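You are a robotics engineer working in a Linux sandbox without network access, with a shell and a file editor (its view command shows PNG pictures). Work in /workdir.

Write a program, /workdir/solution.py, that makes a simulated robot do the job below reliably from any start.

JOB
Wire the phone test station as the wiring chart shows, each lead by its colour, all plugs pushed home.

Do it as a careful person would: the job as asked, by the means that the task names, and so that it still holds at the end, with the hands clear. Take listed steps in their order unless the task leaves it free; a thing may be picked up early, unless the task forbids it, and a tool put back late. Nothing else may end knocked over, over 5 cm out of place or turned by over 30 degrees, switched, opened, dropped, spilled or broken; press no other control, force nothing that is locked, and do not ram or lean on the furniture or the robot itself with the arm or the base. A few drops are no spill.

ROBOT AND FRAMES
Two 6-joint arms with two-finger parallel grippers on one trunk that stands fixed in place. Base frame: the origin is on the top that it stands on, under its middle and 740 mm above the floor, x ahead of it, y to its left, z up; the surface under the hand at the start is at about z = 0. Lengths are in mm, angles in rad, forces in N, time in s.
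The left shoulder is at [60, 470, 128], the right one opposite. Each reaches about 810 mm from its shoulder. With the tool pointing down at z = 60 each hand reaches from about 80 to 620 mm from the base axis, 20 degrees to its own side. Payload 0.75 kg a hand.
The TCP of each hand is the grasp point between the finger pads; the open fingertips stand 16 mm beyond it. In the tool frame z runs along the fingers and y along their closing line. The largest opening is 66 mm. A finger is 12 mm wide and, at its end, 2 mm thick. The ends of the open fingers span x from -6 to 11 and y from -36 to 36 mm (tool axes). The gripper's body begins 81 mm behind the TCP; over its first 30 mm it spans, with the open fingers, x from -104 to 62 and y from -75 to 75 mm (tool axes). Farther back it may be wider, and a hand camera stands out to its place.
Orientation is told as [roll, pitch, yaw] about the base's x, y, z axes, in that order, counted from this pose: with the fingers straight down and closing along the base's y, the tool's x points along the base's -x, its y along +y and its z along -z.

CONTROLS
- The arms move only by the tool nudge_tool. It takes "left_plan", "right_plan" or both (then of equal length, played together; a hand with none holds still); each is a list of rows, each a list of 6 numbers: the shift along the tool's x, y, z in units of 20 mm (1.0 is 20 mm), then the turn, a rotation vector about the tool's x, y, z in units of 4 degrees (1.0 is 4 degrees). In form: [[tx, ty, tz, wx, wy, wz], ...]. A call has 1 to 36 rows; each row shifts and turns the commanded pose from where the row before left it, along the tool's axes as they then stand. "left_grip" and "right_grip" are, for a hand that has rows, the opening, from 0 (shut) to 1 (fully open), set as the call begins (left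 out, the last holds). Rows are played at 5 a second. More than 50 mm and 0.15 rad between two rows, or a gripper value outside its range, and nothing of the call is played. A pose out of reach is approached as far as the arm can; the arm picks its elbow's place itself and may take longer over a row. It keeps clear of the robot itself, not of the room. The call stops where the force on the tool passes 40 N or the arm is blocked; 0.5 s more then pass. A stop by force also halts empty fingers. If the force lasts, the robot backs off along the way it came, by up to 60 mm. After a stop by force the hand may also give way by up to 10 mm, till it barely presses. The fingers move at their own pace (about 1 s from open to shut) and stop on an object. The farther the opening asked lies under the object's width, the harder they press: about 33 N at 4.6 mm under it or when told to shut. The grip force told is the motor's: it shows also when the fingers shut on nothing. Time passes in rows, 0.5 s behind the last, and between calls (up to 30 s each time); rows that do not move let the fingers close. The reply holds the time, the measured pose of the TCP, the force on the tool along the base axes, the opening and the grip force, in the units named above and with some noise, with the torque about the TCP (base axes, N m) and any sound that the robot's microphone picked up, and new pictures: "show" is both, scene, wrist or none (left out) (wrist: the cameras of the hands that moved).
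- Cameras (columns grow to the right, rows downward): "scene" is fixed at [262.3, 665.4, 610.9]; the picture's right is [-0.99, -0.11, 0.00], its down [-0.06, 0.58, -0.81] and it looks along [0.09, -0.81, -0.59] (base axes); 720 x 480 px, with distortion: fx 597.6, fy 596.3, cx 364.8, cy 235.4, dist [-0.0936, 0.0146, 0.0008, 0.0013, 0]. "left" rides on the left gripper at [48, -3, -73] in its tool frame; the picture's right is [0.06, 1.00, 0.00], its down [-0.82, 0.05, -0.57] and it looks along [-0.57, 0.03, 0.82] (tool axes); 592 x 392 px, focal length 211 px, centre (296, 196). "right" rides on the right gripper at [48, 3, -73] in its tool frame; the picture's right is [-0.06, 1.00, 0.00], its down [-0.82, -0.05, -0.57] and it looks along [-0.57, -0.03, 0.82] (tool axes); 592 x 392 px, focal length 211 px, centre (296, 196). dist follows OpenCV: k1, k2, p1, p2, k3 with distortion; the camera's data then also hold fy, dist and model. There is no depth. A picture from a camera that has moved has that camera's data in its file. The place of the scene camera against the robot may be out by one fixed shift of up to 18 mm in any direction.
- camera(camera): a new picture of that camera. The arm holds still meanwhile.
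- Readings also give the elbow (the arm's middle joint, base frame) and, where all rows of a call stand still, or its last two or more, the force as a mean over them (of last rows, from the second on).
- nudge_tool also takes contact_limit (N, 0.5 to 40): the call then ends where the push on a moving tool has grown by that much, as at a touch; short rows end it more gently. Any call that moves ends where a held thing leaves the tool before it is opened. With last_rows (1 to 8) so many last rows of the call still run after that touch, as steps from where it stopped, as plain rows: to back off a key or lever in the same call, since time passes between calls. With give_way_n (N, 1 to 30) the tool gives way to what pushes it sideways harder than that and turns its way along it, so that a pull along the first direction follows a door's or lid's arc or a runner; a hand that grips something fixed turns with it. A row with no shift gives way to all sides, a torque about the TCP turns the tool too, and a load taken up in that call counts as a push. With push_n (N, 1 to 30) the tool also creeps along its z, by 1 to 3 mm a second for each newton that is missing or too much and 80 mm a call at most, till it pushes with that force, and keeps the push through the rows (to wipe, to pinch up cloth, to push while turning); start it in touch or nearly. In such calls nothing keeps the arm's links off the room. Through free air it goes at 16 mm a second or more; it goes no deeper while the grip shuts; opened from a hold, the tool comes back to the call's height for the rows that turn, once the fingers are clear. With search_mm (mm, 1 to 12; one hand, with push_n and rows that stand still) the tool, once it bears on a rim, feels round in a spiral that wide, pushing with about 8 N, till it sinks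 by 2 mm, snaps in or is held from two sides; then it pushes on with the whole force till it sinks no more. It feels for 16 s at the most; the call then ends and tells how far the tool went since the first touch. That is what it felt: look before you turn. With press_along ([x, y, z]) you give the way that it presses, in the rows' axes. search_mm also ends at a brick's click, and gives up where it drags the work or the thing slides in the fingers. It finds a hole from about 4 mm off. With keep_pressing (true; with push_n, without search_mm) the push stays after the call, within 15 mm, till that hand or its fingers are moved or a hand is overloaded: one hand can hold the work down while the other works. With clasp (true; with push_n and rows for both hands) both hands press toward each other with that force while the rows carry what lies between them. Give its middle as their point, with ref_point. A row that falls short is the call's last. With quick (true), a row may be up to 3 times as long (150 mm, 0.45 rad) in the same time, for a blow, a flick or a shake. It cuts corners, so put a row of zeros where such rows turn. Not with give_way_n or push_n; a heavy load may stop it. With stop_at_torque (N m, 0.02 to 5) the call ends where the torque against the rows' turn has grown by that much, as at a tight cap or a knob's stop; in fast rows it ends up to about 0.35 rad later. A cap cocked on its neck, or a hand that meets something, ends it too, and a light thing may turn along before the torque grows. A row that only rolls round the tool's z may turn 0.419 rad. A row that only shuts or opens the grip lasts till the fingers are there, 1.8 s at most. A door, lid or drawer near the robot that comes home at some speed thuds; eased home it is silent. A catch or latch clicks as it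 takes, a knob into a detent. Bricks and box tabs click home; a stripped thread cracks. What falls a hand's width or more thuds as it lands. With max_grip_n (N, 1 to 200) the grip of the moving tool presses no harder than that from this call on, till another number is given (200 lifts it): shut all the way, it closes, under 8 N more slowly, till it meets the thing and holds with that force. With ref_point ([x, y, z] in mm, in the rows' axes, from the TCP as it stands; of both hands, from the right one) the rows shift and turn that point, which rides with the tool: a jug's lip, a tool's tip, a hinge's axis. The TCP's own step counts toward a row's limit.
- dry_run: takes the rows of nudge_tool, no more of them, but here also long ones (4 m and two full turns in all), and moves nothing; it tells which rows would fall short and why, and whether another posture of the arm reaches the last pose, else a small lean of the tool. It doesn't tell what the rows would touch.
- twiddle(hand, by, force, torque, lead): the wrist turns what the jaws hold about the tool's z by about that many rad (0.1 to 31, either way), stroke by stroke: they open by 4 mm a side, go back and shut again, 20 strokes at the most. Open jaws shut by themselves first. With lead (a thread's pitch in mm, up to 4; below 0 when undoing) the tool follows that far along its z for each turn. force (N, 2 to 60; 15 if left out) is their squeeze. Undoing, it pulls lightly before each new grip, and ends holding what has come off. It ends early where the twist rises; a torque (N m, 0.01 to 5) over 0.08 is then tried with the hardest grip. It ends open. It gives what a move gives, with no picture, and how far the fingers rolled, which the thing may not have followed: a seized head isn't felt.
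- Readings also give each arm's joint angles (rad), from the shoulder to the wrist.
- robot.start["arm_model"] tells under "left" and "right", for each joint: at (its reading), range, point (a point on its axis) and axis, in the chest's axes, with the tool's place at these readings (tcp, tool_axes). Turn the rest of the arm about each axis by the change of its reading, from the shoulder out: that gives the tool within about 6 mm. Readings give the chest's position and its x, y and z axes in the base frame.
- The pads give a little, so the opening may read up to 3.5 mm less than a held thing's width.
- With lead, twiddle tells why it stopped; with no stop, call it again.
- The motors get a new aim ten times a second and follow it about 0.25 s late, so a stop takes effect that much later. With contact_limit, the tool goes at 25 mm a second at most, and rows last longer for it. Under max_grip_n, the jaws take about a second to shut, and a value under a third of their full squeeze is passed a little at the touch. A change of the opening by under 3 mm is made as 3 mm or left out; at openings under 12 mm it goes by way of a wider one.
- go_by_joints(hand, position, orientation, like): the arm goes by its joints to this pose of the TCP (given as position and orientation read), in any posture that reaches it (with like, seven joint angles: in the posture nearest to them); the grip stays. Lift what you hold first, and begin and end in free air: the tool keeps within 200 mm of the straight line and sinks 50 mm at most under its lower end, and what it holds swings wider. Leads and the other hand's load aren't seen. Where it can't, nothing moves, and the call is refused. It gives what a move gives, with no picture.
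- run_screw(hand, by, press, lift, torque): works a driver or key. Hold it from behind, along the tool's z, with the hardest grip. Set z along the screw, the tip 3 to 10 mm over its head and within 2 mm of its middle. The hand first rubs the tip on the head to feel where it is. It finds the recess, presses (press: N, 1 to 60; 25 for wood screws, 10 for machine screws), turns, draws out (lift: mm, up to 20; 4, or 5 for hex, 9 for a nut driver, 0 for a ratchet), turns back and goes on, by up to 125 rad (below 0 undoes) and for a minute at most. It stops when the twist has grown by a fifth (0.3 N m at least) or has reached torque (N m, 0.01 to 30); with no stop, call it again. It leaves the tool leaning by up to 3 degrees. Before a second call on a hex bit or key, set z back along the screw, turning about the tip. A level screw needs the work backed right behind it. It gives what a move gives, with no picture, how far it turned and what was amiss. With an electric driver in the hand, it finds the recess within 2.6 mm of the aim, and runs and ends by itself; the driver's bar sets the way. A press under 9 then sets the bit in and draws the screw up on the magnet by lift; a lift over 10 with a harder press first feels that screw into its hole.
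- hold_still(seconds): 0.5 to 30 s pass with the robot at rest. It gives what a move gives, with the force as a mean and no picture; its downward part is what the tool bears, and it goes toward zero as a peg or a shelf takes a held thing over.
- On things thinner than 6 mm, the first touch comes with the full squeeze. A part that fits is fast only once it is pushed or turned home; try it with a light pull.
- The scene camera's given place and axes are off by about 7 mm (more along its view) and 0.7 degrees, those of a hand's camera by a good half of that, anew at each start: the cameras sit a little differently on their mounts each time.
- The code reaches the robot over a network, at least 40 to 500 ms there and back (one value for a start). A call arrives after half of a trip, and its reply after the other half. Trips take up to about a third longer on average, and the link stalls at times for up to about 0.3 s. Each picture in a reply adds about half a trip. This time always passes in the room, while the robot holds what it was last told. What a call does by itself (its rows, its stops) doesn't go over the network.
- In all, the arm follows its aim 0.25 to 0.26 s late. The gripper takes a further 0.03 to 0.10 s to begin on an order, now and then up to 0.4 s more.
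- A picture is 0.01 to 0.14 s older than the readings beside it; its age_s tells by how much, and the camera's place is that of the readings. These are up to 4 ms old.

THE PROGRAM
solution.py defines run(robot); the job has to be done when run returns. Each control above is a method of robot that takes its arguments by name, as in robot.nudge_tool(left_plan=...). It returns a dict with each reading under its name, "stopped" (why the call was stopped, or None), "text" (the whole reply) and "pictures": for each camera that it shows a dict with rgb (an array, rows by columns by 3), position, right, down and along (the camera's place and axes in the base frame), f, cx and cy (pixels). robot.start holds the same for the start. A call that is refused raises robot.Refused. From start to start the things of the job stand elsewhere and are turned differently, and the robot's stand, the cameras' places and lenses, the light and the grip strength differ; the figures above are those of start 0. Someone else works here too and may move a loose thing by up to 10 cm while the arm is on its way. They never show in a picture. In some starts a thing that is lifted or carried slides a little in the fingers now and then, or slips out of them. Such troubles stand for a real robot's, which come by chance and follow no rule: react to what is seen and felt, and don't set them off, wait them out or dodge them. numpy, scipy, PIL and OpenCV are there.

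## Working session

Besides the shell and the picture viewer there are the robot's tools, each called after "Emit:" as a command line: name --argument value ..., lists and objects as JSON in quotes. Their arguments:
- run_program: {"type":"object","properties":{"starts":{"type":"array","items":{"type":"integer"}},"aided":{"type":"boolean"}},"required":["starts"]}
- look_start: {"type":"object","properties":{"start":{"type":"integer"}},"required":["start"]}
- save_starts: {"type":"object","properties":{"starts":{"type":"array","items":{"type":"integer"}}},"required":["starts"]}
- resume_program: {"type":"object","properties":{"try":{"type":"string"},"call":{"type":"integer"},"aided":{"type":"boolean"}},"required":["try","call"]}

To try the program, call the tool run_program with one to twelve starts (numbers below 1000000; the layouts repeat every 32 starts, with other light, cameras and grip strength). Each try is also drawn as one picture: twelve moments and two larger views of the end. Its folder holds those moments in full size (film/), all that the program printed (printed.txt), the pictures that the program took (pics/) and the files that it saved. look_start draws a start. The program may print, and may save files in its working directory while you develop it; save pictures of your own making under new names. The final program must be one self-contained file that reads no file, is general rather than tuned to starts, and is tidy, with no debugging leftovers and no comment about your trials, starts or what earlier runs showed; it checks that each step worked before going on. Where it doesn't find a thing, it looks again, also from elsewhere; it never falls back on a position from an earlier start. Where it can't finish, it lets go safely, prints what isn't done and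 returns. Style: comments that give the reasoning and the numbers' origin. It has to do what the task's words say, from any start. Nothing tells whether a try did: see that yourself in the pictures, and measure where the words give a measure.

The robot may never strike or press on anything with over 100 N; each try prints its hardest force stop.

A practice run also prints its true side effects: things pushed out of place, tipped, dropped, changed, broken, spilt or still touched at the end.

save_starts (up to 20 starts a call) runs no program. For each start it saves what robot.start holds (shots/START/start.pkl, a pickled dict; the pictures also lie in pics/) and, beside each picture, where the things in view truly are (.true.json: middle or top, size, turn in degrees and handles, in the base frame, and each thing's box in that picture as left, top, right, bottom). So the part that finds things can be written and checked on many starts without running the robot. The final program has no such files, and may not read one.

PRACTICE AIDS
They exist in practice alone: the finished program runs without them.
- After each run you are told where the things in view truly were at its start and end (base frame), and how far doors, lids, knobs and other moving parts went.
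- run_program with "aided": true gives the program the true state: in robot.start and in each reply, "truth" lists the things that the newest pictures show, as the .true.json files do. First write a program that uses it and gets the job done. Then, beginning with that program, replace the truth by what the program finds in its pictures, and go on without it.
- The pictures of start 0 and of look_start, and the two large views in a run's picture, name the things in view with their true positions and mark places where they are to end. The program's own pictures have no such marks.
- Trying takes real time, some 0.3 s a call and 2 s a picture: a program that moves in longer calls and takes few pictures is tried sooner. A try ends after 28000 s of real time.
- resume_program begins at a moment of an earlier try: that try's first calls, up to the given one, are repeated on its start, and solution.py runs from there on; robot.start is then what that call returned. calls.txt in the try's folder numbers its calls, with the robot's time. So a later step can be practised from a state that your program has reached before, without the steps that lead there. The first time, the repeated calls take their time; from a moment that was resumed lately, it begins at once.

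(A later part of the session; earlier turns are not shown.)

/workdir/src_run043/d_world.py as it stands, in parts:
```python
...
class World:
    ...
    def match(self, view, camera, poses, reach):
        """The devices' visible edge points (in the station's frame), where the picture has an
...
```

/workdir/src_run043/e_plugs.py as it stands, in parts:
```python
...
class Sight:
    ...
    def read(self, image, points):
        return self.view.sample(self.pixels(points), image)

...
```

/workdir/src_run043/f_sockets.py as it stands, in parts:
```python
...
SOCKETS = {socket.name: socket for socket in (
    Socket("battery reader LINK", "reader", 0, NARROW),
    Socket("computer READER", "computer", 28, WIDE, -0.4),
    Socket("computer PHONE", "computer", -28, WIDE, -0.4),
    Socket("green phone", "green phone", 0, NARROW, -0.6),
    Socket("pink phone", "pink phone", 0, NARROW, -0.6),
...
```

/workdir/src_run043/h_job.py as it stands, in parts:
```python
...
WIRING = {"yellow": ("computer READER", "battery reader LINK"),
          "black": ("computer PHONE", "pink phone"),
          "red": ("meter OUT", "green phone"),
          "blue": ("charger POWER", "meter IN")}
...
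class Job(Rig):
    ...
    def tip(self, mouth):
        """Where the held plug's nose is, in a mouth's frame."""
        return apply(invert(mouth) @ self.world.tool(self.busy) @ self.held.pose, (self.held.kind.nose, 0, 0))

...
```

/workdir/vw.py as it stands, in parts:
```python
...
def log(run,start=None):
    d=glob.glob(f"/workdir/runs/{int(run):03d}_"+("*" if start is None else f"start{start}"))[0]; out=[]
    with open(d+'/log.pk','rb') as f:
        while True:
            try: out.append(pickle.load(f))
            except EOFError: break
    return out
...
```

```bash
cd /workdir && cat > q6.py <<'E'
from off import *
import sys,re,collections
from multiprocessing import Pool
COL={n:(c,'wide' if i==0 else 'narrow') for c in WIRING for i,n in enumerate(WIRING[c])}
def one(d):
    r,s=int(d[-30:].split('runs/')[1][:3]),int(d.split('start')[1])
    L=log(r,s); out=[]
    for l in open(d+'/notes.txt'):
        m=re.match(r'inspect (\d+) (.*) (\d\.\d+) (-?\d+\.\d) (-?\d+) (\S+) \(',l)
        if m:
            n=int(m.group(1)); c,k=COL[m.group(2)]
            t=[t for t in L[n][2].get('truth',[]) if t['name']==f'{k} {c} plug']
            if t: t=t[0]; out.append((m.group(2),float(m.group(3)),float(m.group(4)),int(m.group(5)),d[-12:],n,(t['centre'][0]+25)%50-25+10+0*1,t['centre'][2],(t['yaw']%180)-90,t['tilt']-90))
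    return out
if __name__=='__main__':
    ds=[d for r in (30,31,37,38,43) for d in glob.glob(f'/workdir/runs/{r:03d}_start*') if '043_start216' not in d]
    res=[x for o in Pool(6).map(one,ds) for x in o]
    pickle.dump(res,open('insp.pk','wb'))
    for s in SOCKETS:
        g=[x for x in res if x[0]==s and x[1]>0.6]
        print(s,len(g),np.percentile([x[2] for x in g],[0,5,25,50,75,90,95,100]),'yaw',np.percentile([abs(x[3]) for x in g],[50,90,95,100]), collections.Counter(x[6] for x in g))
    for x in sorted(res):
        if x[1]>0.6 and (x[2]>=1.3 or abs(x[3])>=3 or abs(x[8])>=3 or abs(x[9])>=4): print(*x)
E
python3 q6.py
```

```text
battery reader LINK 69 [0.4 0.5 0.6 0.7 0.9 1.  1.1 1.1] yaw [0. 1. 1. 1.] Counter({-11.0: 69})
computer READER 78 [0.5  0.6  0.83 0.95 1.1  1.3  1.31 1.4 ] yaw [0.   1.   1.15 2.  ] Counter({-10.0: 78})
computer PHONE 67 [0.5 0.6 0.6 0.8 0.9 1.  1.  1.8] yaw [0. 1. 1. 4.] Counter({-10.0: 66, -11.0: 1})
green phone 74 [0.1  0.6  0.8  1.   1.2  1.3  1.43 1.7 ] yaw [1. 2. 2. 3.] Counter({-11.0: 74})
pink phone 76 [-0.2   0.08  0.5   0.8   1.    1.25  1.4   1.6 ] yaw [1. 1. 2. 3.] Counter({-11.0: 75, -12.0: 1})
meter OUT 77 [0.4 0.5 0.6 0.7 0.8 0.9 1.  1.9] yaw [1. 2. 2. 5.] Counter({-10.0: 74, -11.0: 3})
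meter IN 70 [0.5 0.7 0.8 0.9 1.  1.1 1.1 1.7] yaw [0. 1. 1. 3.] Counter({-11.0: 70})
charger POWER 75 [0.5 0.6 0.8 0.9 1.  1.1 1.2 2.1] yaw [0. 1. 1. 5.] Counter({-10.0: 66, -9.0: 7, -11.0: 2})
battery reader LINK 0.69 0.8 1 043_start196 559 -11.0 42.0 0.0 -6
battery reader LINK 0.73 1.0 0 /030_start36 295 -11.0 41.0 0.0 -4
battery reader LINK 0.75 0.9 1 038_start182 421 -11.0 41.0 1.0 -4
battery reader LINK 0.77 0.7 1 /030_start50 311 -11.0 41.0 1.0 -4
charger POWER 0.85 1.4 -3 043_start215 334 -11.0 39.0 -2.0 2
charger POWER 0.87 2.1 -5 038_start151 338 -11.0 39.0 -5.0 3
computer PHONE 0.78 1.8 4 /030_start86 610 -11.0 40.0 3.0 1
computer READER 0.91 1.3 0 043_start208 283 -10.0 39.0 0.0 2
computer READER 0.92 1.4 0 043_start214 367 -10.0 40.0 0.0 2
computer READER 0.93 1.3 0 /031_start49 305 -10.0 40.0 0.0 1
computer READER 0.96 1.3 0 038_start150 342 -10.0 39.0 0.0 2
computer READER 0.97 1.3 -2 /031_start86 412 -10.0 40.0 -2.0 1
computer READER 0.97 1.3 -1 /031_start86 488 -10.0 40.0 -2.0 1
computer READER 0.97 1.3 0 038_start141 313 -10.0 39.0 0.0 3
computer READER 0.97 1.4 -2 /031_start86 459 -10.0 40.0 -2.0 1
computer READER 0.97 1.4 -2 /031_start86 517 -10.0 40.0 -2.0 1
computer READER 0.97 1.4 -1 /031_start86 441 -10.0 40.0 -2.0 1
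green phone 0.84 1.7 0 038_start140 440 -11.0 38.0 0.0 5
green phone 0.9 1.7 1 038_start140 563 -11.0 39.0 1.0 5
green phone 0.92 1.0 1 /030_start46 265 -11.0 41.0 1.0 -4
green phone 0.94 1.3 2 038_start141 315 -11.0 40.0 2.0 0
green phone 0.95 1.3 2 /031_start86 414 -11.0 40.0 1.0 0
green phone 0.96 1.3 0 038_start183 537 -11.0 40.0 0.0 2
green phone 0.96 1.3 1 /030_start86 501 -11.0 40.0 1.0 0
green phone 0.96 1.3 1 /031_start86 519 -11.0 40.0 1.0 0
green phone 0.96 1.4 2 /030_start45 334 -11.0 40.0 2.0 0
green phone 0.96 1.4 3 037_start118 338 -11.0 40.0 2.0 0
green phone 0.97 1.3 1 /031_start43 314 -11.0 40.0 0.0 2
green phone 0.97 1.6 1 043_start195 335 -11.0 39.0 0.0 4
green phone 0.98 1.5 0 /030_start36 300 -11.0 39.0 0.0 3
meter IN 0.87 1.6 1 037_start118 342 -11.0 39.0 0.0 4
meter IN 0.89 1.7 -3 /031_start61 290 -11.0 39.0 -3.0 2
meter OUT 0.95 1.6 4 038_start183 479 -11.0 40.0 5.0 -1
meter OUT 0.95 1.8 4 038_start183 515 -11.0 40.0 5.0 0
meter OUT 0.96 1.9 -5 043_start204 469 -11.0 40.0 -4.0 0
pink phone 0.63 1.4 0 038_start152 520 -11.0 39.0 0.0 2
pink phone 0.69 1.3 -1 037_start117 287 -11.0 40.0 -1.0 2
pink phone 0.7 1.3 -1 037_start101 337 -11.0 39.0 -2.0 3
pink phone 0.72 -0.2 -3 043_start196 464 -11.0 40.0 -3.0 1
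pink phone 0.77 1.4 1 038_start152 522 -11.0 39.0 0.0 2
pink phone 0.84 1.5 -1 /030_start48 493 -11.0 40.0 -1.0 2
pink phone 0.85 1.6 -1 038_start139 344 -12.0 40.0 -2.0 1
pink phone 0.87 1.5 -3 043_start196 564 -11.0 40.0 -3.0 1
pink phone 0.89 1.3 -1 038_start137 288 -11.0 40.0 -1.0 2
```

```bash
cd /workdir && python3 - <<'E'
from off import *
for r,s,a,nm in ((30,86,610,'wide black'),(38,183,515,'wide red'),(38,151,338,'wide blue'),(38,140,563,'narrow red'),(43,204,469,'wide red'),(43,204,371,'wide black'),(43,204,448,'wide black')):
    L=log(r,s); out=[]
    for n in range(a,min(a+45,len(L))):
        o=L[n][2]; t=[t for t in o.get('truth',[]) if t['name']==nm+' plug']
        v=t and (t[0]['centre'][0],t[0]['centre'][2],t[0]['yaw'],t[0]['tilt'])
        if o.get('heard') or (v and (not out or out[-1][1]!=v)): out.append((n,v,o.get('heard','')))
    print(r,s,*out)
print(log(38,183)[175][2]['heard'])
E
grep -n "" runs/038_start183/notes.txt | grep -A12 "^[0-9]*:\(15[0-9]\|16[0-9]\|44[0-9]\|45[0-9]\) " | grep -v "saw\|nose\|down" | cut -c1-150 | head -50
```

```text
30 86 (610, (279.0, 40.0, -87.0, 91), '') (617, (279.0, 40.0, -88.0, 90), '') (618, (279.0, 40.0, -91.0, 91), '') (619, (279.0, 40.0, -91.0, 90), '') (620, (280.0, 40.0, -91.0, 90), '') (621, (280.0, 40.0, -90.0, 90), '')
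38 183 (515, (279.0, 40.0, -85.0, 90), '') (522, (279.0, 40.0, -86.0, 90), '') (523, (279.0, 40.0, -91.0, 90), '') (526, (280.0, 40.0, -91.0, 90), '') (527, (280.0, 40.0, -90.0, 90), '')
38 151 (338, (279.0, 39.0, -95.0, 93), '') (346, (279.0, 39.0, -90.0, 93), '') (348, (279.0, 39.0, -89.0, 93), '') (349, (280.0, 39.0, -89.0, 93), '') (351, (280.0, 39.0, -90.0, 93), '')
38 140 (563, (429.0, 39.0, -89.0, 95), '') (570, (429.0, 39.0, -88.0, 94), '') (571, (429.0, 39.0, -89.0, 94), '') (573, (429.0, 39.0, -90.0, 94), '')
43 204 (469, (429.0, 40.0, -94.0, 90), '') (477, (429.0, 40.0, -90.0, 90), '') (481, (430.0, 40.0, -89.0, 90), '')
43 204 (371, (426.0, 42.0, -90.0, 85), '') (380, (426.0, 41.0, -89.0, 87), '') (383, (426.0, 41.0, -90.0, 87), '') (384, (428.0, 41.0, -90.0, 87), '') (403, (428.0, 41.0, -90.0, 88), '') (412, (428.0, 41.0, -89.0, 88), '') (413, (428.0, 41.0, -89.0, 88), 'snap')
43 204 (448, (428.0, 41.0, -89.0, 88), '') (457, (428.0, 40.0, -88.0, 89), '') (458, (428.0, 40.0, -89.0, 89), '') (460, (428.0, 40.0, -90.0, 89), '') (462, (429.0, 40.0, -90.0, 89), 'snap') (463, (429.0, 40.0, -91.0, 89), '') (481, (429.0, 40.0, -90.0, 90), '')
pop
156:152 blue meter IN [ 245. -303.] 38 merit 0.83 crossed 29 None 
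157:   shift grip right 0.05 [-75.   2.] 257.5 33
158:   cable 153 [-0.5  0.8  0.   0.   0.   0. ]
160:   shut 158 1.6 [ 0.1 -0.6  0.3] [ 0.7 -2.7  5.5]
161:   drag [-31.8  14.6]
162:   look 162 right [ 217. -325.] (83, 89)
165:162 blue meter IN [ 262. -317.] 18 merit 0.5 crossed 62 None 
166:   shift grip right 0.05 [-59.   0.] 256.0 33
167:   cable 163 [0. 0. 0. 0. 0. 0.]
169:   shut 168 1.8 [-0.2 -1.2 -0.1] [-0.7 -5.4 11.2]
170:   drag [-33.6   9.8]
171:   look 172 right [ 228. -328.] (73, 77)
173:172 blue meter IN [ 241. -321.] 15 merit 0.68 crossed 84 ('right', 0.25) 
174:   pull 23
175:   hover 173 0.9 [ 0.2  0.4  0.  -0.4  0.   0.6] (105, 106)
176:   hover 176 0.96 [ 1.7 -2.   0.6  0.6  0.7 -1. ] (30, 35)
--
450:446 blue charger POWER [ 225. -161.] 32 merit 0.76 crossed 115 ('right', 0.5) 
451:   pull 6
452:   hover 447 0.83 [ 2.8  1.1  0.2 -7.  -4.  -0.9] (161, 211)
453:   hover 450 0.9 [-0.1  0.1  2.  -4.3 -2.3 -0.1] (42, 76)
457:   shut 455 15.9 [ 1.9  1.2 -0.1] [ 2.1 -0.8  6.2]
458:   free 456 256 0.02
459:   held 457 1.0 [-2.4  0.2 -0.9  0.2  0.4 -0.8]
460:   socket 458 0.99 (25, 31) [0.2 0.5]
461:   socket 459 0.93 (35, 45) [-0.  -0.1]
462:   peck (0, 0)
```

```bash
cd /workdir && awk '/^189 yellow/,/^342 yellow/' runs/043_start196/notes.txt | grep -v "saw\|look" | cut -c1-170; python3 - <<'E'
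from off import *
L=log(43,196); last=None
for n in range(100,545):
    t=[t for t in L[n][2].get('truth',[]) if t['name']=='narrow yellow plug']
    if t:
        v=(t[0]['centre'],t[0]['yaw'],t[0]['tilt'],t[0]['foot_top_z'],t[0]['size'])
        if v!=last: print(n,*v)
        last=v
E
```

```text
189 yellow battery reader LINK [249. 346.] -1 merit 0.66 crossed 0 ('left', 0.25, 0.0) 
   pull 6
   hover 190 0.95 [ -2.1   0.1   2.5 -51.4  21.1  10.3] (75, 77)
   hover 193 0.98 [ 0.2  0.3 -0.1 -0.1 -0.5  0. ] (29, 33)
   down [-0.3 -0.4  0. ] [ 0.2 -0.8 -0.7]
   down [ 0.4 -0.5 -1.6] [ 0.2 -0.1  0.8]
   shut 197 12.8 [-0.  -0.3 -1.7] [ 0.1 -0.6  2.7]
   tilt 198 -50 0
   free 199 187 0.0
   spot [217. 289.] -46
205 yellow battery reader LINK [219. 277.] -41 merit 1.0 crossed 40 ('left', 0.38, np.float64(-0.7)) 
   pull 6
   hover 206 0.97 [-1.9  1.6  0.1 26.4 12.6 -2.6] (230, 287)
   hover 209 1.0 [ 0.1 -0.3 -1.1  1.4 -2.7 -0.6] (37, 51)
   down [-0.5 -1.   0.3] [1.1 0.2 0.8]
   down [-1.  -0.9 -0.7] [0.4 0.3 1.1]
   down [-1.1 -1.  -1.7] [-0.2  0.5  1. ]
   shut 216 0.0 [-1.4 -0.6 -2.3] [0.3 0.6 0.8]
SETBACK 216 the fingers are 0.0 mm apart on a thing 12 mm wide
219 yellow battery reader LINK [209. 269.] -42 merit 1.0 crossed 0 ('left', 0.38, np.float64(-0.7)) 
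   shift grip left 0.3 [-10.   0.] 151.0 32
   spot [259. 315.] -23
   pull 6
   hover 221 0.7 [-0.5 -0.4 -0.   1.3 -1.6 -3.7] (203, 272)
   hover 224 0.69 [-1.   0.1 -0.3  1.1 -1.6  3.8] (39, 61)
   down [-0.2  0.   0.3] [-2.9  2.2  8.7]
   shut 228 11.6 [1.8 1.7 0. ] [0.5 3.1 7.3]
   free 229 168 0.0
235 yellow battery reader LINK [261. 314.] -14 merit 1.0 crossed 11 ('left', 0.25, np.float64(-0.7)) 
   pull 23
   hover 236 0.95 [-1.6  0.4 -1.9 47.4 15.3 -9.5] (248, 291)
   hover 239 0.99 [ 0.1 -1.  -0.2 -0.8  0.2  0.6] (95, 111)
   down [ 0.1 -0.2  0. ] [-0.3  0.3  0.9]
   down [ 0.2 -0.3 -0.8] [0.9 0.4 0.9]
   down [-0.1 -0.3 -1. ] [0.1 0.2 0.7]
   down [ 0.2 -0.4 -1.8] [0.2 0.5 1. ]
   shut 247 0.0 [-0.8 -0.6 -2.6] [0.1 0.2 0.9]
SETBACK 247 the fingers are 0.0 mm apart on a thing 12 mm wide
250 yellow battery reader LINK [256. 303.] -17 merit 1.0 crossed 0 ('left', 0.25, np.float64(-0.7)) 
   shift grip left 0.3 [-10.   0.] 151.0 41
   spot [229. 270.] -23
   pull 6
   hover 251 0.73 [-0.5  0.4 -0.1 -0.6 -0.7 -3.8] (143, 148)
   hover 254 0.69 [-0.2  0.2 -0.4  0.5 -0.8  0.8] (58, 68)
   down [-0.7  0.2  1.1] [-4.8  2.3 13.7]
   shut 258 11.2 [-0.9 -0.   1.2] [ 0.5 -0.   0.5]
   free 259 170 0.0
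265 yellow battery reader LINK [233. 268.] -36 merit 1.0 crossed 0 ('left', 0.38, np.float64(-0.7)) 
   pull 6
   hover 266 0.97 [-1.4  0.7 -1.9 48.7 -0.  -8.4] (182, 224)
   hover 269 1.0 [-0.6  0.4 -0.2 -0.7  0.   0.5] (48, 59)
   down [-0.9 -0.4  0.3] [0. 0. 1.]
   down [-1.1 -0.8 -0.7] [0.6 0.4 1.1]
   down [-1.3 -0.8 -1.4] [0.5 0.3 1.5]
   down [-1.4 -0.8 -1.9] [0.5 0.2 1.4]
   shut 277 0.0 [-1.7 -0.5 -2.8] [0.6 0.1 1.1]
SETBACK 277 the fingers are 0.0 mm apart on a thing 12 mm wide
280 yellow battery reader LINK [224. 257.] -41 merit 1.0 crossed 43 ('left', 0.38, np.float64(-0.7)) 
   pull 6
   hover 281 0.98 [ -1.5   1.   -2.   49.6  -6.6 -11.5] (207, 269)
   hover 284 1.0 [-0.5  0.4 -0.3 -0.6 -0.1  0.1] (31, 42)
   down [ 0.5 -1.1  0.1] [ 1.  -0.1  1.3]
   down [ 0.3 -1.1  0. ] [0.6 0.7 1. ]
   down [ 0.2 -1.4 -1. ] [0.4 0.5 1.1]
   down [-0.  -1.4 -1.1] [0.4 0.4 1.1]
   shut 293 0.0 [-1.4 -1.7 -2.7] [0.  0.4 0.7]
SETBACK 293 the fingers are 0.0 mm apart on a thing 12 mm wide
296 yellow battery reader LINK [214. 249.] -50 merit 1.0 crossed 37 ('left', 0.5, np.float64(-0.7)) 
   shift grip left 0.3 [-10.   0.] 195.0 41
   spot [244. 285.] -23
   pull 6
   hover 297 0.96 [ -1.3   2.    0.1  50.2 -19.1 -11.7] (232, 303)
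   hover 300 0.99 [ 0.3 -0.2 -1.  -1.4  2.6  1.2] (31, 37)
   down [ 1.5 -0.3 -0.5] [ 0.6 -0.4  0.8]
   down [ 1.3 -0.1 -0.8] [ 0.3 -0.   0.9]
   down [ 1.3 -0.2 -1.7] [ 0.6 -0.3  0.8]
   shut 305 11.2 [ 0.9  0.3 -2.2] [-0.   0.7  3.4]
   free 306 163 0.0
312 yellow battery reader LINK [246. 283.] -27 merit 1.0 crossed 0 ('left', 0.25, np.float64(-0.7)) 
   pull 6
   hover 313 0.96 [-1.6  0.8 -1.9 49.8  6.  -9.5] (175, 199)
   hover 316 0.99 [ 0.2 -0.5 -0.1 -1.   0.4  0.9] (71, 72)
   down [ 0.5 -1.4  0.4] [0.8 0.3 1.5]
   down [ 0.1 -1.5 -0.6] [0.  0.5 0.8]
   down [-0.1 -1.5 -0.7] [0.3 0.1 0.6]
   down [ 0.6 -1.8 -2.7] [0.4 0.2 1. ]
   shut 324 0.0 [ 0.6 -2.1 -3. ] [0.5 0.5 1.2]
SETBACK 324 the fingers are 0.0 mm apart on a thing 12 mm wide
327 yellow battery reader LINK [237. 272.] -33 merit 1.0 crossed 0 ('left', 0.38, np.float64(-0.7)) 
   shift grip left 0.3 [-10.   0.] 151.0 41
   spot [262. 304.] -46
   pull 6
   hover 328 0.97 [ -1.7   0.8  -1.9  47.7   2.9 -11.4] (165, 209)
   hover 331 0.99 [ 0.2  0.2  0.1  0.4  0.3 -0.3] (23, 23)
   down [ 0.9  0.5 -1.1] [0.3 0.  0.9]
   down [ 1.1  0.6 -2. ] [ 0.5 -0.3  1. ]
   shut 335 11.2 [ 0.6  0.5 -2.4] [ 0.1 -0.3  4.6]
   free 336 164 0.0
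342 yellow computer READER [240. 403.] 10 merit 0.43 crossed 245 None 
100 [258.0, 53.0, 4.0] -91.0 90 [0.0, 8.0] [12.0, 8.0, 40.0]
103 [258.0, 53.0, 4.0] -92.0 90 [0.0, 8.0] [12.0, 8.0, 40.0]
104 [246.0, 96.0, 8.0] 108.0 81 [-1.0, 18.0] [12.0, 8.0, 40.0]
105 [232.0, 136.0, 7.0] 13.0 88 [0.0, 14.0] [12.0, 8.0, 40.0]
106 [231.0, 136.0, 7.0] 13.0 88 [0.0, 13.0] [12.0, 8.0, 40.0]
107 [231.0, 137.0, 6.0] 12.0 89 [0.0, 13.0] [12.0, 8.0, 40.0]
108 [232.0, 137.0, 7.0] 11.0 90 [0.0, 14.0] [12.0, 8.0, 40.0]
109 [229.0, 137.0, 4.0] 9.0 90 [0.0, 8.0] [12.0, 8.0, 40.0]
122 [229.0, 137.0, 4.0] 9.0 90 [0.0, 9.0] [12.0, 8.0, 40.0]
123 [226.0, 144.0, 58.0] 8.0 90 [54.0, 62.0] [12.0, 8.0, 40.0]
124 [206.0, 308.0, 223.0] 73.0 102 [215.0, 232.0] [12.0, 8.0, 40.0]
125 [207.0, 349.0, 19.0] 136.0 91 [15.0, 23.0] [12.0, 8.0, 40.0]
126 [206.0, 351.0, 11.0] 135.0 91 [7.0, 16.0] [12.0, 8.0, 40.0]
127 [206.0, 350.0, 4.0] 135.0 91 [0.0, 9.0] [12.0, 8.0, 40.0]
128 [217.0, 355.0, 11.0] 116.0 60 [-3.0, 26.0] [12.0, 8.0, 40.0]
129 [240.0, 353.0, 12.0] 111.0 65 [-3.0, 27.0] [12.0, 8.0, 40.0]
130 [242.0, 352.0, 12.0] 111.0 65 [-3.0, 27.0] [12.0, 8.0, 40.0]
142 [242.0, 351.0, 12.0] 111.0 65 [-3.0, 27.0] [12.0, 8.0, 40.0]
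144 [251.0, 346.0, 12.0] 112.0 67 [-2.0, 27.0] [12.0, 8.0, 40.0]
197 [250.0, 346.0, 12.0] 113.0 67 [-2.0, 27.0] [12.0, 8.0, 40.0]
199 [244.0, 346.0, 68.0] 112.0 67 [54.0, 83.0] [12.0, 8.0, 40.0]
200 [220.0, 287.0, 27.0] 68.0 67 [13.0, 42.0] [12.0, 8.0, 40.0]
201 [219.0, 287.0, 19.0] 69.0 67 [5.0, 34.0] [12.0, 8.0, 40.0]
202 [219.0, 288.0, 12.0] 69.0 67 [-2.0, 27.0] [12.0, 8.0, 40.0]
203 [220.0, 280.0, 12.0] 62.0 64 [-3.0, 27.0] [12.0, 8.0, 40.0]
204 [221.0, 279.0, 12.0] 62.0 64 [-3.0, 27.0] [12.0, 8.0, 40.0]
212 [221.0, 278.0, 12.0] 61.0 64 [-3.0, 26.0] [12.0, 8.0, 40.0]
213 [219.0, 277.0, 11.0] 59.0 64 [-3.0, 24.0] [12.0, 8.0, 40.0]
214 [218.0, 276.0, 10.0] 58.0 65 [-3.0, 23.0] [12.0, 8.0, 40.0]
215 [217.0, 275.0, 9.0] 57.0 65 [-3.0, 22.0] [12.0, 8.0, 40.0]
216 [214.0, 275.0, 6.0] 57.0 82 [-1.0, 13.0] [12.0, 8.0, 40.0]
217 [211.0, 269.0, 10.0] 52.0 62 [-3.0, 23.0] [12.0, 8.0, 40.0]
218 [211.0, 270.0, 11.0] 52.0 63 [-3.0, 25.0] [12.0, 8.0, 40.0]
224 [211.0, 269.0, 11.0] 51.0 63 [-3.0, 25.0] [12.0, 8.0, 40.0]
228 [213.0, 272.0, 10.0] 46.0 63 [-3.0, 23.0] [12.0, 8.0, 40.0]
229 [208.0, 275.0, 66.0] 46.0 63 [53.0, 79.0] [12.0, 8.0, 40.0]
230 [263.0, 316.0, 26.0] 65.0 63 [12.0, 39.0] [12.0, 8.0, 40.0]
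231 [263.0, 316.0, 20.0] 65.0 63 [6.0, 33.0] [12.0, 8.0, 40.0]
232 [263.0, 316.0, 13.0] 65.0 63 [0.0, 26.0] [12.0, 8.0, 40.0]
233 [262.0, 314.0, 10.0] 77.0 62 [-3.0, 24.0] [12.0, 8.0, 40.0]
244 [262.0, 314.0, 10.0] 77.0 63 [-3.0, 23.0] [12.0, 8.0, 40.0]
245 [262.0, 314.0, 10.0] 76.0 63 [-3.0, 23.0] [12.0, 8.0, 40.0]
246 [262.0, 314.0, 10.0] 76.0 65 [-3.0, 22.0] [12.0, 8.0, 40.0]
247 [260.0, 309.0, 10.0] 75.0 62 [-3.0, 23.0] [12.0, 8.0, 40.0]
248 [258.0, 303.0, 10.0] 73.0 61 [-3.0, 24.0] [12.0, 8.0, 40.0]
249 [258.0, 303.0, 11.0] 73.0 62 [-3.0, 24.0] [12.0, 8.0, 40.0]
258 [258.0, 304.0, 10.0] 69.0 62 [-3.0, 24.0] [12.0, 8.0, 40.0]
259 [252.0, 308.0, 65.0] 69.0 62 [52.0, 78.0] [12.0, 8.0, 40.0]
260 [234.0, 268.0, 24.0] 66.0 62 [11.0, 38.0] [12.0, 8.0, 40.0]
261 [233.0, 270.0, 19.0] 67.0 62 [6.0, 33.0] [12.0, 8.0, 40.0]
262 [234.0, 270.0, 13.0] 67.0 61 [0.0, 26.0] [12.0, 8.0, 40.0]
263 [235.0, 269.0, 11.0] 58.0 61 [-3.0, 24.0] [12.0, 8.0, 40.0]
274 [235.0, 269.0, 10.0] 57.0 62 [-3.0, 24.0] [12.0, 8.0, 40.0]
275 [234.0, 269.0, 10.0] 57.0 63 [-3.0, 23.0] [12.0, 8.0, 40.0]
276 [234.0, 269.0, 10.0] 57.0 64 [-3.0, 22.0] [12.0, 8.0, 40.0]
277 [231.0, 264.0, 10.0] 54.0 61 [-3.0, 24.0] [12.0, 8.0, 40.0]
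278 [228.0, 259.0, 10.0] 50.0 61 [-3.0, 24.0] [12.0, 8.0, 40.0]
279 [227.0, 258.0, 10.0] 49.0 61 [-3.0, 24.0] [12.0, 8.0, 40.0]
291 [227.0, 258.0, 10.0] 48.0 61 [-3.0, 24.0] [12.0, 8.0, 40.0]
292 [226.0, 258.0, 10.0] 48.0 62 [-3.0, 23.0] [12.0, 8.0, 40.0]
293 [221.0, 255.0, 10.0] 45.0 62 [-3.0, 23.0] [12.0, 8.0, 40.0]
294 [217.0, 250.0, 10.0] 41.0 62 [-3.0, 23.0] [12.0, 8.0, 40.0]
295 [217.0, 250.0, 10.0] 40.0 61 [-3.0, 24.0] [12.0, 8.0, 40.0]
305 [218.0, 251.0, 10.0] 39.0 62 [-3.0, 23.0] [12.0, 8.0, 40.0]
306 [214.0, 255.0, 67.0] 39.0 62 [54.0, 81.0] [12.0, 8.0, 40.0]
307 [249.0, 288.0, 24.0] 67.0 61 [11.0, 37.0] [12.0, 8.0, 40.0]
308 [248.0, 285.0, 20.0] 66.0 62 [6.0, 33.0] [12.0, 8.0, 40.0]
309 [248.0, 284.0, 12.0] 66.0 62 [-1.0, 25.0] [12.0, 8.0, 40.0]
310 [248.0, 284.0, 11.0] 66.0 61 [-3.0, 24.0] [12.0, 8.0, 40.0]
321 [248.0, 284.0, 11.0] 65.0 61 [-3.0, 24.0] [12.0, 8.0, 40.0]
322 [248.0, 283.0, 10.0] 65.0 61 [-3.0, 24.0] [12.0, 8.0, 40.0]
323 [247.0, 283.0, 10.0] 65.0 64 [-3.0, 22.0] [12.0, 8.0, 40.0]
324 [242.0, 279.0, 6.0] 64.0 80 [-1.0, 14.0] [12.0, 8.0, 40.0]
325 [240.0, 274.0, 10.0] 57.0 62 [-3.0, 23.0] [12.0, 8.0, 40.0]
326 [240.0, 273.0, 10.0] 57.0 61 [-3.0, 24.0] [12.0, 8.0, 40.0]
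335 [240.0, 274.0, 10.0] 56.0 61 [-3.0, 24.0] [12.0, 8.0, 40.0]
336 [235.0, 279.0, 63.0] 56.0 61 [50.0, 77.0] [12.0, 8.0, 40.0]
337 [267.0, 303.0, 29.0] 45.0 61 [16.0, 43.0] [12.0, 8.0, 40.0]
338 [266.0, 303.0, 22.0] 44.0 61 [8.0, 35.0] [12.0, 8.0, 40.0]
339 [265.0, 302.0, 14.0] 44.0 61 [1.0, 28.0] [12.0, 8.0, 40.0]
340 [264.0, 299.0, 10.0] 66.0 62 [-3.0, 24.0] [12.0, 8.0, 40.0]
341 [264.0, 299.0, 10.0] 68.0 61 [-3.0, 24.0] [12.0, 8.0, 40.0]
352 [265.0, 298.0, 11.0] 71.0 60 [-3.0, 25.0] [12.0, 8.0, 40.0]
353 [230.0, 259.0, 9.0] -166.0 80 [-1.0, 18.0] [12.0, 8.0, 40.0]
354 [230.0, 259.0, 9.0] -165.0 80 [-1.0, 18.0] [12.0, 8.0, 40.0]
368 [230.0, 258.0, 8.0] -164.0 83 [-1.0, 17.0] [12.0, 8.0, 40.0]
369 [229.0, 258.0, 7.0] -164.0 88 [0.0, 14.0] [12.0, 8.0, 40.0]
370 [229.0, 258.0, 6.0] -168.0 90 [0.0, 13.0] [12.0, 8.0, 40.0]
371 [230.0, 258.0, 6.0] -154.0 90 [0.0, 13.0] [12.0, 8.0, 40.0]
373 [232.0, 258.0, 6.0] -151.0 90 [0.0, 13.0] [12.0, 8.0, 40.0]
374 [233.0, 258.0, 6.0] -150.0 90 [0.0, 13.0] [12.0, 8.0, 40.0]
375 [234.0, 258.0, 6.0] -150.0 90 [0.0, 13.0] [12.0, 8.0, 40.0]
377 [237.0, 257.0, 6.0] -149.0 90 [0.0, 13.0] [12.0, 8.0, 40.0]
478 [237.0, 257.0, 6.0] -60.0 90 [0.0, 13.0] [12.0, 8.0, 40.0]
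479 [232.0, 258.0, 60.0] -145.0 90 [53.0, 66.0] [12.0, 8.0, 40.0]
480 [214.0, 141.0, 21.0] 149.0 90 [15.0, 28.0] [12.0, 8.0, 40.0]
481 [210.0, 147.0, 22.0] 113.0 89 [14.0, 30.0] [12.0, 8.0, 40.0]
482 [211.0, 147.0, 15.0] 113.0 89 [8.0, 23.0] [12.0, 8.0, 40.0]
483 [215.0, 147.0, 16.0] 116.0 61 [1.0, 32.0] [12.0, 8.0, 40.0]
484 [217.0, 139.0, 65.0] 81.0 89 [57.0, 72.0] [12.0, 8.0, 40.0]
485 [251.0, 117.0, 17.0] 113.0 46 [-3.0, 36.0] [12.0, 8.0, 40.0]
488 [255.0, 114.0, 14.0] 95.0 57 [-4.0, 31.0] [12.0, 8.0, 40.0]
489 [257.0, 116.0, 16.0] 113.0 49 [-3.0, 35.0] [12.0, 8.0, 40.0]
495 [257.0, 116.0, 16.0] 131.0 47 [-2.0, 35.0] [12.0, 8.0, 40.0]
496 [253.0, 123.0, 69.0] 131.0 46 [51.0, 88.0] [12.0, 8.0, 40.0]
497 [145.0, 213.0, 33.0] 134.0 48 [14.0, 51.0] [12.0, 8.0, 40.0]
498 [147.0, 209.0, 30.0] 175.0 67 [16.0, 44.0] [12.0, 8.0, 40.0]
499 [147.0, 210.0, 23.0] 174.0 67 [9.0, 37.0] [12.0, 8.0, 40.0]
500 [145.0, 207.0, 17.0] 49.0 66 [2.0, 31.0] [12.0, 8.0, 40.0]
501 [162.0, 189.0, 19.0] 96.0 29 [-2.0, 40.0] [12.0, 8.0, 40.0]
502 [176.0, 182.0, 20.0] 114.0 24 [-2.0, 41.0] [12.0, 8.0, 40.0]
506 [176.0, 184.0, 20.0] 111.0 27 [-2.0, 41.0] [12.0, 8.0, 40.0]
507 [179.0, 183.0, 20.0] 115.0 23 [-2.0, 41.0] [12.0, 8.0, 40.0]
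513 [178.0, 183.0, 20.0] 80.0 24 [-1.0, 41.0] [12.0, 8.0, 40.0]
514 [177.0, 188.0, 76.0] 80.0 24 [55.0, 97.0] [12.0, 8.0, 40.0]
515 [132.0, 93.0, 37.0] 133.0 24 [16.0, 58.0] [12.0, 8.0, 40.0]
516 [130.0, 90.0, 31.0] 153.0 56 [14.0, 47.0] [12.0, 8.0, 40.0]
517 [129.0, 90.0, 24.0] 153.0 56 [8.0, 40.0] [12.0, 8.0, 40.0]
518 [116.0, 112.0, 7.0] 16.0 89 [0.0, 13.0] [12.0, 8.0, 40.0]
519 [125.0, 125.0, 7.0] 14.0 90 [0.0, 14.0] [12.0, 8.0, 40.0]
529 [129.0, 126.0, 7.0] 14.0 90 [0.0, 14.0] [12.0, 8.0, 40.0]
542 [130.0, 127.0, 7.0] 15.0 90 [0.0, 14.0] [12.0, 8.0, 40.0]
543 [127.0, 134.0, 62.0] 15.0 90 [55.0, 68.0] [12.0, 8.0, 40.0]
544 [236.0, 284.0, 41.0] 89.0 68 [29.0, 53.0] [12.0, 8.0, 40.0]
```

```bash
cd /workdir && awk '/^152 yellow/,/^235 black/' runs/043_start195/notes.txt | grep -v "saw\|look" | cut -c1-170; python3 - <<'E'
from off import *
L=log(43,195); last=None
for n in range(150,235):
    t=[t for t in L[n][2].get('truth',[]) if t['name']=='narrow yellow plug']
    if t:
        v=(t[0]['centre'],t[0]['yaw'],t[0]['tilt'])
        if v!=last: print(n,*v,end=' | ')
        last=v
E
```

```text
152 yellow battery reader LINK [230.  81.] -37 merit 0.74 crossed 0 ('left', 0.5, 0.0) 
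   pull 6
   hover 153 0.91 [-0.4  0.7 -0.   0.3  0.1  0.2] (169, 222)
   hover 156 0.97 [ 0.1 -0.7 -0.2  0.7 -0.1 -0.1] (30, 58)
   down [-0.4 -0.8 -0. ] [ 0.7 -0.5  0.7]
   down [-0.4 -0.8 -0.1] [-2.3  1.7  6.5]
   shut 160 11.3 [-0.2 -1.1 -0.1] [-1.1  0.3  4.8]
   free 161 168 0.0
   held 162 1.0 [ 0.3  0.1  0.1  0.   0.7 -0.1]
   socket 163 0.95 (31, 38) [1.  0.8]
   socket 164 0.88 (30, 52) [ 0.1 -0.3]
   peck (0, 0)
      nose [-3.5 -1.1 -0.6] [-1.1  1.   1.3]
      nose [-3.8  0.1 -0.2] [-3.1  1.4 -0.3]
      load 167 [-0.8 -0.5 -0.4] [-9.1  1.7  3.1] None
   press 168  [-0.7 -0.7 -0.4] [-0.6 -0.4  0.9] 
   held 170 1.0 [ 0.4  0.   0.4 -0.  -3.7 -0. ]
   socket 171 0.94 (23, 41) [0.5 1.2]
   socket 172 0.88 (27, 46) [ 0.1 -0.4]
   peck (0, 0)
      nose [-3.1 -0.3 -0.5] [-2.1  0.6  0.4]
      load 174 [-1.2 -0.7 -0.5] [-7.3  1.6 -0.2] None
   press 175  [-1.2 -0.9 -0.3] [ 2.7 -2.  -6.2] 
   held 177 0.88 [ 0.3  0.1  0.5 -0.  -5.3 -0. ]
   socket 178 0.93 (19, 41) [0. 1.]
   socket 179 0.89 (19, 39) [ 0.1 -1.2]
   peck (0, 1.1)
      nose [-3.6  0.1 -0.4] [-2.4  1.1 -0.3]
      load 181 [ 0.5  0.8 -1.2] [-4.3  1.5 -4.4] None
      wiggle [ 1.   0.8 -1.2] [-5.7  1.  -2.7] None
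      push 9 [ 1.8  0.7 -1.1] [-9.2  2.7 -1.1]  None
      push 13 [ 2.8  0.4 -1.1] [-14.6   0.4  -3.6]  None
      push 17 [ 2.9  0.4 -1.1] [-20.3   0.8  -2.5]  None
      push 21 [ 3.   0.6 -1.1] [-19.9   0.9  -3.9]  None
      push 25 [ 3.9  0.8 -0.7] [-27.6   1.2  -1. ]  None
      push 29 [ 5.5  0.8 -0.1] [-27.4   0.4  -1.2]  None
   press 189  [6.2 0.1 0.2] [ 1.7 -1.8 -4.3] 
   held 191 1.0 [-3.4 -0.  -1.8  0.  12.1  0.1]
   socket 192 0.94 (36, 47) [0.2 0.2]
   socket 193 0.87 (38, 52) [ 0.3 -0.1]
   peck (0, -1.1)
      nose [-3.2 -1.1 -0.8] [-1.8  0.9 -0.1]
      nose [-3.8 -0.3 -0.1] [-2.2  1.5  0.7]
      load 196 [-1.2 -0.3  0. ] [-11.2   1.6   1.8] None
   press 197  [-1.1 -0.5 -0. ] [-2.8  0.3  1.2] 
   held 199 1.0 [ 0.9 -0.   0.8  0.  -6.3 -0. ]
   socket 200 0.94 (21, 41) [0.5 0.8]
   socket 201 0.89 (33, 51) None
   peck [-1.   0.4]
      nose [-4.2 -0.6 -0.7] [-1.2  0.8  0.9]
      nose [-3.6 -0.4  0.1] [-1.3  1.4  0.3]
      load 204 [-1.7 -1.  -0.8] [-10.8   1.5  -0.4] None
   press 205  [-1.8 -0.9 -0.7] [-0.8 -0.3 -1.9] 
SETBACK 206 the plug doesn't go in
212 yellow battery reader LINK [282. 281.] 32 merit 0.87 crossed 0 ('left', 0.5, 0.0) 
   pull 6
   hover 213 0.79 [0.2 0.1 0.  0.  0.3 0.9] (73, 86)
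   hover 216 0.77 [-0.7 -0.4  0.8 -0.4  0.8  0.4] (26, 29)
   down [ 0.2 -1.1 -0.8] [0.3 0.2 0.2]
   down [ 0.  -1.1 -1. ] [-0.1 -0.6  3.8]
   shut 220 11.3 [-0.5  0.1 -1. ] [-2.4 -0.1  7.1]
   free 221 167 0.0
   held 222 1.0 [ 1.8  0.1  0.1 -0.1  7.7 -0.1]
   socket 223 0.94 (37, 41) [0.2 0.3]
   socket 224 0.91 (47, 49) [0.3 0.1]
   peck (0, 0)
      nose [-3.2 -0.9  0.2] [-1.4  1.9 -0.2]
      nose [-3.5 -0.3 -0.3] [-1.4  1.3  0.4]
      load 227 [ 1.6  0.2 -0.5] [-4.4  0.3 -0.8] None
      wiggle [ 2.5  0.1 -0.7] [-4.7 -0.2 -3.1] None
      push 9 [ 3.9  0.6 -0.6] [-10.8   2.2   0.1]  None
      push 13 [ 5.9  0.5 -0.5] [-11.9   1.   -2.7] snap None
      push 19 [ 7.5  0.6 -0.4] [-24.3   2.4   1.4] snap None
   press 232 snap [ 7.4  0.2 -0.4] [ 0.9 -0.3 -0.9] 
235 black computer PHONE [239.  41.] 29 merit 0.99 crossed 0 ('left', 0.5, 0.0) 
150 [231.0, 83.0, 4.0] -128.0 90 | 160 [231.0, 82.0, 4.0] -129.0 90 | 161 [225.0, 86.0, 58.0] -129.0 90 | 162 [238.0, 286.0, 45.0] -91.0 66 | 163 [285.0, 283.0, 39.0] -91.0 91 | 164 [307.0, 284.0, 42.0] -91.0 88 | 165 [322.0, 284.0, 40.0] -91.0 91 | 166 [322.0, 285.0, 40.0] -91.0 91 | 167 [325.0, 285.0, 40.0] -91.0 91 | 169 [312.0, 286.0, 40.0] -91.0 91 | 170 [239.0, 286.0, 46.0] -92.0 67 | 171 [285.0, 286.0, 41.0] -91.0 88 | 172 [307.0, 285.0, 41.0] -91.0 87 | 173 [322.0, 285.0, 41.0] -91.0 89 | 174 [324.0, 285.0, 41.0] -91.0 88 | 176 [310.0, 285.0, 42.0] -91.0 89 | 177 [241.0, 287.0, 47.0] -92.0 69 | 178 [285.0, 287.0, 42.0] -91.0 83 | 179 [305.0, 285.0, 43.0] -91.0 83 | 180 [319.0, 285.0, 44.0] -91.0 84 | 181 [324.0, 286.0, 43.0] -91.0 82 | 183 [325.0, 286.0, 43.0] -91.0 82 | 185 [326.0, 286.0, 43.0] -91.0 82 | 187 [327.0, 286.0, 43.0] -91.0 80 | 188 [327.0, 286.0, 44.0] -91.0 78 | 189 [327.0, 286.0, 44.0] -91.0 77 | 190 [310.0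, 286.0, 44.0] -92.0 76 | 191 [240.0, 287.0, 45.0] -92.0 60 | 192 [288.0, 286.0, 41.0] -91.0 88 | 193 [308.0, 284.0, 41.0] -91.0 87 | 194 [323.0, 285.0, 39.0] -91.0 87 | 195 [322.0, 285.0, 39.0] -91.0 92 | 196 [325.0, 285.0, 39.0] -91.0 92 | 198 [312.0, 286.0, 41.0] -91.0 92 | 199 [240.0, 286.0, 44.0] -92.0 64 | 200 [285.0, 286.0, 43.0] -91.0 86 | 201 [306.0, 286.0, 42.0] -91.0 85 | 202 [320.0, 284.0, 42.0] -91.0 85 | 203 [321.0, 284.0, 43.0] -91.0 85 | 204 [323.0, 283.0, 42.0] -92.0 85 | 205 [323.0, 283.0, 42.0] -91.0 85 | 206 [310.0, 283.0, 44.0] -91.0 85 | 207 [278.0, 284.0, 30.0] -91.0 85 | 208 [279.0, 283.0, 23.0] -91.0 85 | 209 [279.0, 283.0, 17.0] -91.0 85 | 210 [285.0, 281.0, 7.0] -57.0 79 | 220 [285.0, 282.0, 7.0] -58.0 79 | 221 [279.0, 279.0, 61.0] -58.0 79 | 222 [238.0, 284.0, 47.0] -91.0 58 | 223 [283.0, 283.0, 41.0] -91.0 91 | 224 [303.0, 283.0, 41.0] -91.0 89 | 225 [319.0, 284.0, 41.0] -91.0 89 | 226 [318.0, 285.0, 41.0] -91.0 89 | 227 [323.0, 285.0, 41.0] -91.0 88 | 228 [324.0, 285.0, 41.0] -91.0 88 | 229 [326.0, 285.0, 41.0] -91.0 88 | 230 [328.0, 285.0, 41.0] -91.0 88 | 231 [329.0, 285.0, 41.0] -90.0 88 | 
```

```bash
cd /workdir && cat > q7.py <<'E'
from off import *
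import sys,re,collections
from multiprocessing import Pool
COL={n:(c,'wide' if i==0 else 'narrow') for c in WIRING for i,n in enumerate(WIRING[c])}
def one(d):
    r,s=int(d[-30:].split('runs/')[1][:3]),int(d.split('start')[1])
    L=log(r,s); out=[]; N=open(d+'/notes.txt').read().split('\n')
    for i,l in enumerate(N):
        m=re.match(r'\d+ (\w+) (battery reader LINK|computer READER|computer PHONE|green phone|pink phone|meter OUT|meter IN|charger POWER)',l)
        if m: sock=m.group(2); k=0
        m=re.match(r'\s+load (\d+) \[(.*?)\]',l)
        if m:
            n=int(m.group(1)); tip=np.array(m.group(2).split(),float); c,kind=COL[sock]; k+=1
            t=[t for t in L[n][2].get('truth',[]) if t['name']==f'{kind} {c} plug']
            res=next((x for x in N[i:] if x.startswith('   press')),'')
            if t:
                x=t[0]['centre'][0]; face=290+50*round((x+15-290)/50)
                depth=x-(face-10)+9 if kind=='wide' else x-(face-10.8)+7
                out.append((sock,kind,k,tip[0],round(depth,1),'snap' in res,d[-12:],n))
    return out
if __name__=='__main__':
    ds=[d for r in (30,31,37,38,43) for d in glob.glob(f'/workdir/runs/{r:03d}_start*')]
    res=[x for o in Pool(6).map(one,ds) for x in o]
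    print(len(res),'first pecks',sum(x[2]==1 for x in res),'ok',sum(x[2]==1 and x[5] for x in res))
    for s in SOCKETS:
        g=[x for x in res if x[0]==s and x[2]==1]
        print(s,len(g),'ok',sum(x[5] for x in g),'true-est',np.percentile([x[4]-x[3] for x in g],[0,10,50,90,100]))
    for x in sorted(res):
        if not x[5]: print(*x)
E
python3 q7.py
```

```text
517 first pecks 476 ok 444
battery reader LINK 59 ok 54 true-est [-5.   -1.02  0.1   1.4   3.6 ]
computer READER 59 ok 59 true-est [-0.7  -0.04  0.5   1.22  2.2 ]
computer PHONE 58 ok 54 true-est [-3.   -1.09 -0.1   0.83  2.5 ]
green phone 60 ok 48 true-est [-2.5  -1.03  0.25  1.81  3.3 ]
pink phone 60 ok 56 true-est [-1.3  -0.51  0.2   0.72  1.7 ]
meter OUT 60 ok 59 true-est [-3.2  -0.1   0.6   1.21  1.6 ]
meter IN 58 ok 57 true-est [-0.8  -0.33  0.55  1.16  2.  ]
charger POWER 62 ok 57 true-est [-4.3  -0.69  0.4   1.39  2.8 ]
battery reader LINK narrow 1 -1.3 0.8 False /031_start49 228
battery reader LINK narrow 1 -0.8 2.8 False 043_start195 167
battery reader LINK narrow 1 0.7 -0.2 False 037_start104 57
battery reader LINK narrow 1 0.9 0.8 False 043_start214 348
battery reader LINK narrow 1 4.8 -0.2 False 038_start182 353
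battery reader LINK narrow 2 -1.2 1.8 False 043_start195 174
battery reader LINK narrow 2 2.7 0.8 False 038_start182 362
battery reader LINK narrow 3 0.5 1.8 False 043_start195 181
battery reader LINK narrow 4 -1.2 2.8 False 043_start195 196
battery reader LINK narrow 5 -1.7 0.8 False 043_start195 204
charger POWER wide 1 1.0 1.0 False 038_start138 101
charger POWER wide 1 1.0 1.0 False 038_start182 202
charger POWER wide 1 1.5 1.0 False /031_start44 89
charger POWER wide 1 4.3 0.0 False /030_start41 56
charger POWER wide 1 5.0 1.0 False 037_start120 86
charger POWER wide 2 0.7 1.0 False 038_start138 116
charger POWER wide 3 0.7 1.0 False 038_start138 127
computer PHONE wide 1 -1.3 1.0 False /030_start42 269
computer PHONE wide 1 -1.2 1.0 False 038_start182 264
computer PHONE wide 1 1.7 0.0 False 043_start214 275
computer PHONE wide 1 3.0 0.0 False 043_start204 361
computer PHONE wide 2 2.2 3.0 False /030_start42 278
green phone narrow 1 -2.5 0.8 False /031_start44 386
green phone narrow 1 -2.1 0.8 False 037_start108 348
green phone narrow 1 -1.5 0.8 False 038_start152 321
green phone narrow 1 -1.5 0.8 False 043_start194 223
green phone narrow 1 -1.2 0.8 False 037_start116 156
green phone narrow 1 -1.1 0.8 False /031_start76 339
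green phone narrow 1 -1.0 0.8 False /031_start49 286
green phone narrow 1 -1.0 0.8 False /031_start61 262
green phone narrow 1 -0.1 0.8 False /031_start47 95
green phone narrow 1 -0.1 0.8 False /031_start55 152
green phone narrow 1 1.4 0.8 False 043_start214 156
green phone narrow 1 2.3 0.8 False /030_start41 273
green phone narrow 2 1.2 0.8 False 038_start152 332
green phone narrow 3 -2.1 0.8 False 038_start152 355
green phone narrow 4 -3.0 0.8 False 038_start152 362
meter IN narrow 1 -1.0 -0.2 False 038_start183 187
meter IN narrow 2 0.8 -0.2 False 038_start183 194
meter IN narrow 3 1.2 0.8 False 038_start183 206
meter IN narrow 4 1.8 0.8 False 038_start183 221
meter IN narrow 5 0.6 -0.2 False 038_start183 238
meter OUT wide 1 3.2 0.0 False 037_start104 220
pink phone narrow 1 0.5 0.8 False 037_start118 236
pink phone narrow 1 1.0 0.8 False /030_start48 125
pink phone narrow 1 1.2 1.8 False 038_start139 132
pink phone narrow 1 1.7 0.8 False 038_start152 249
```

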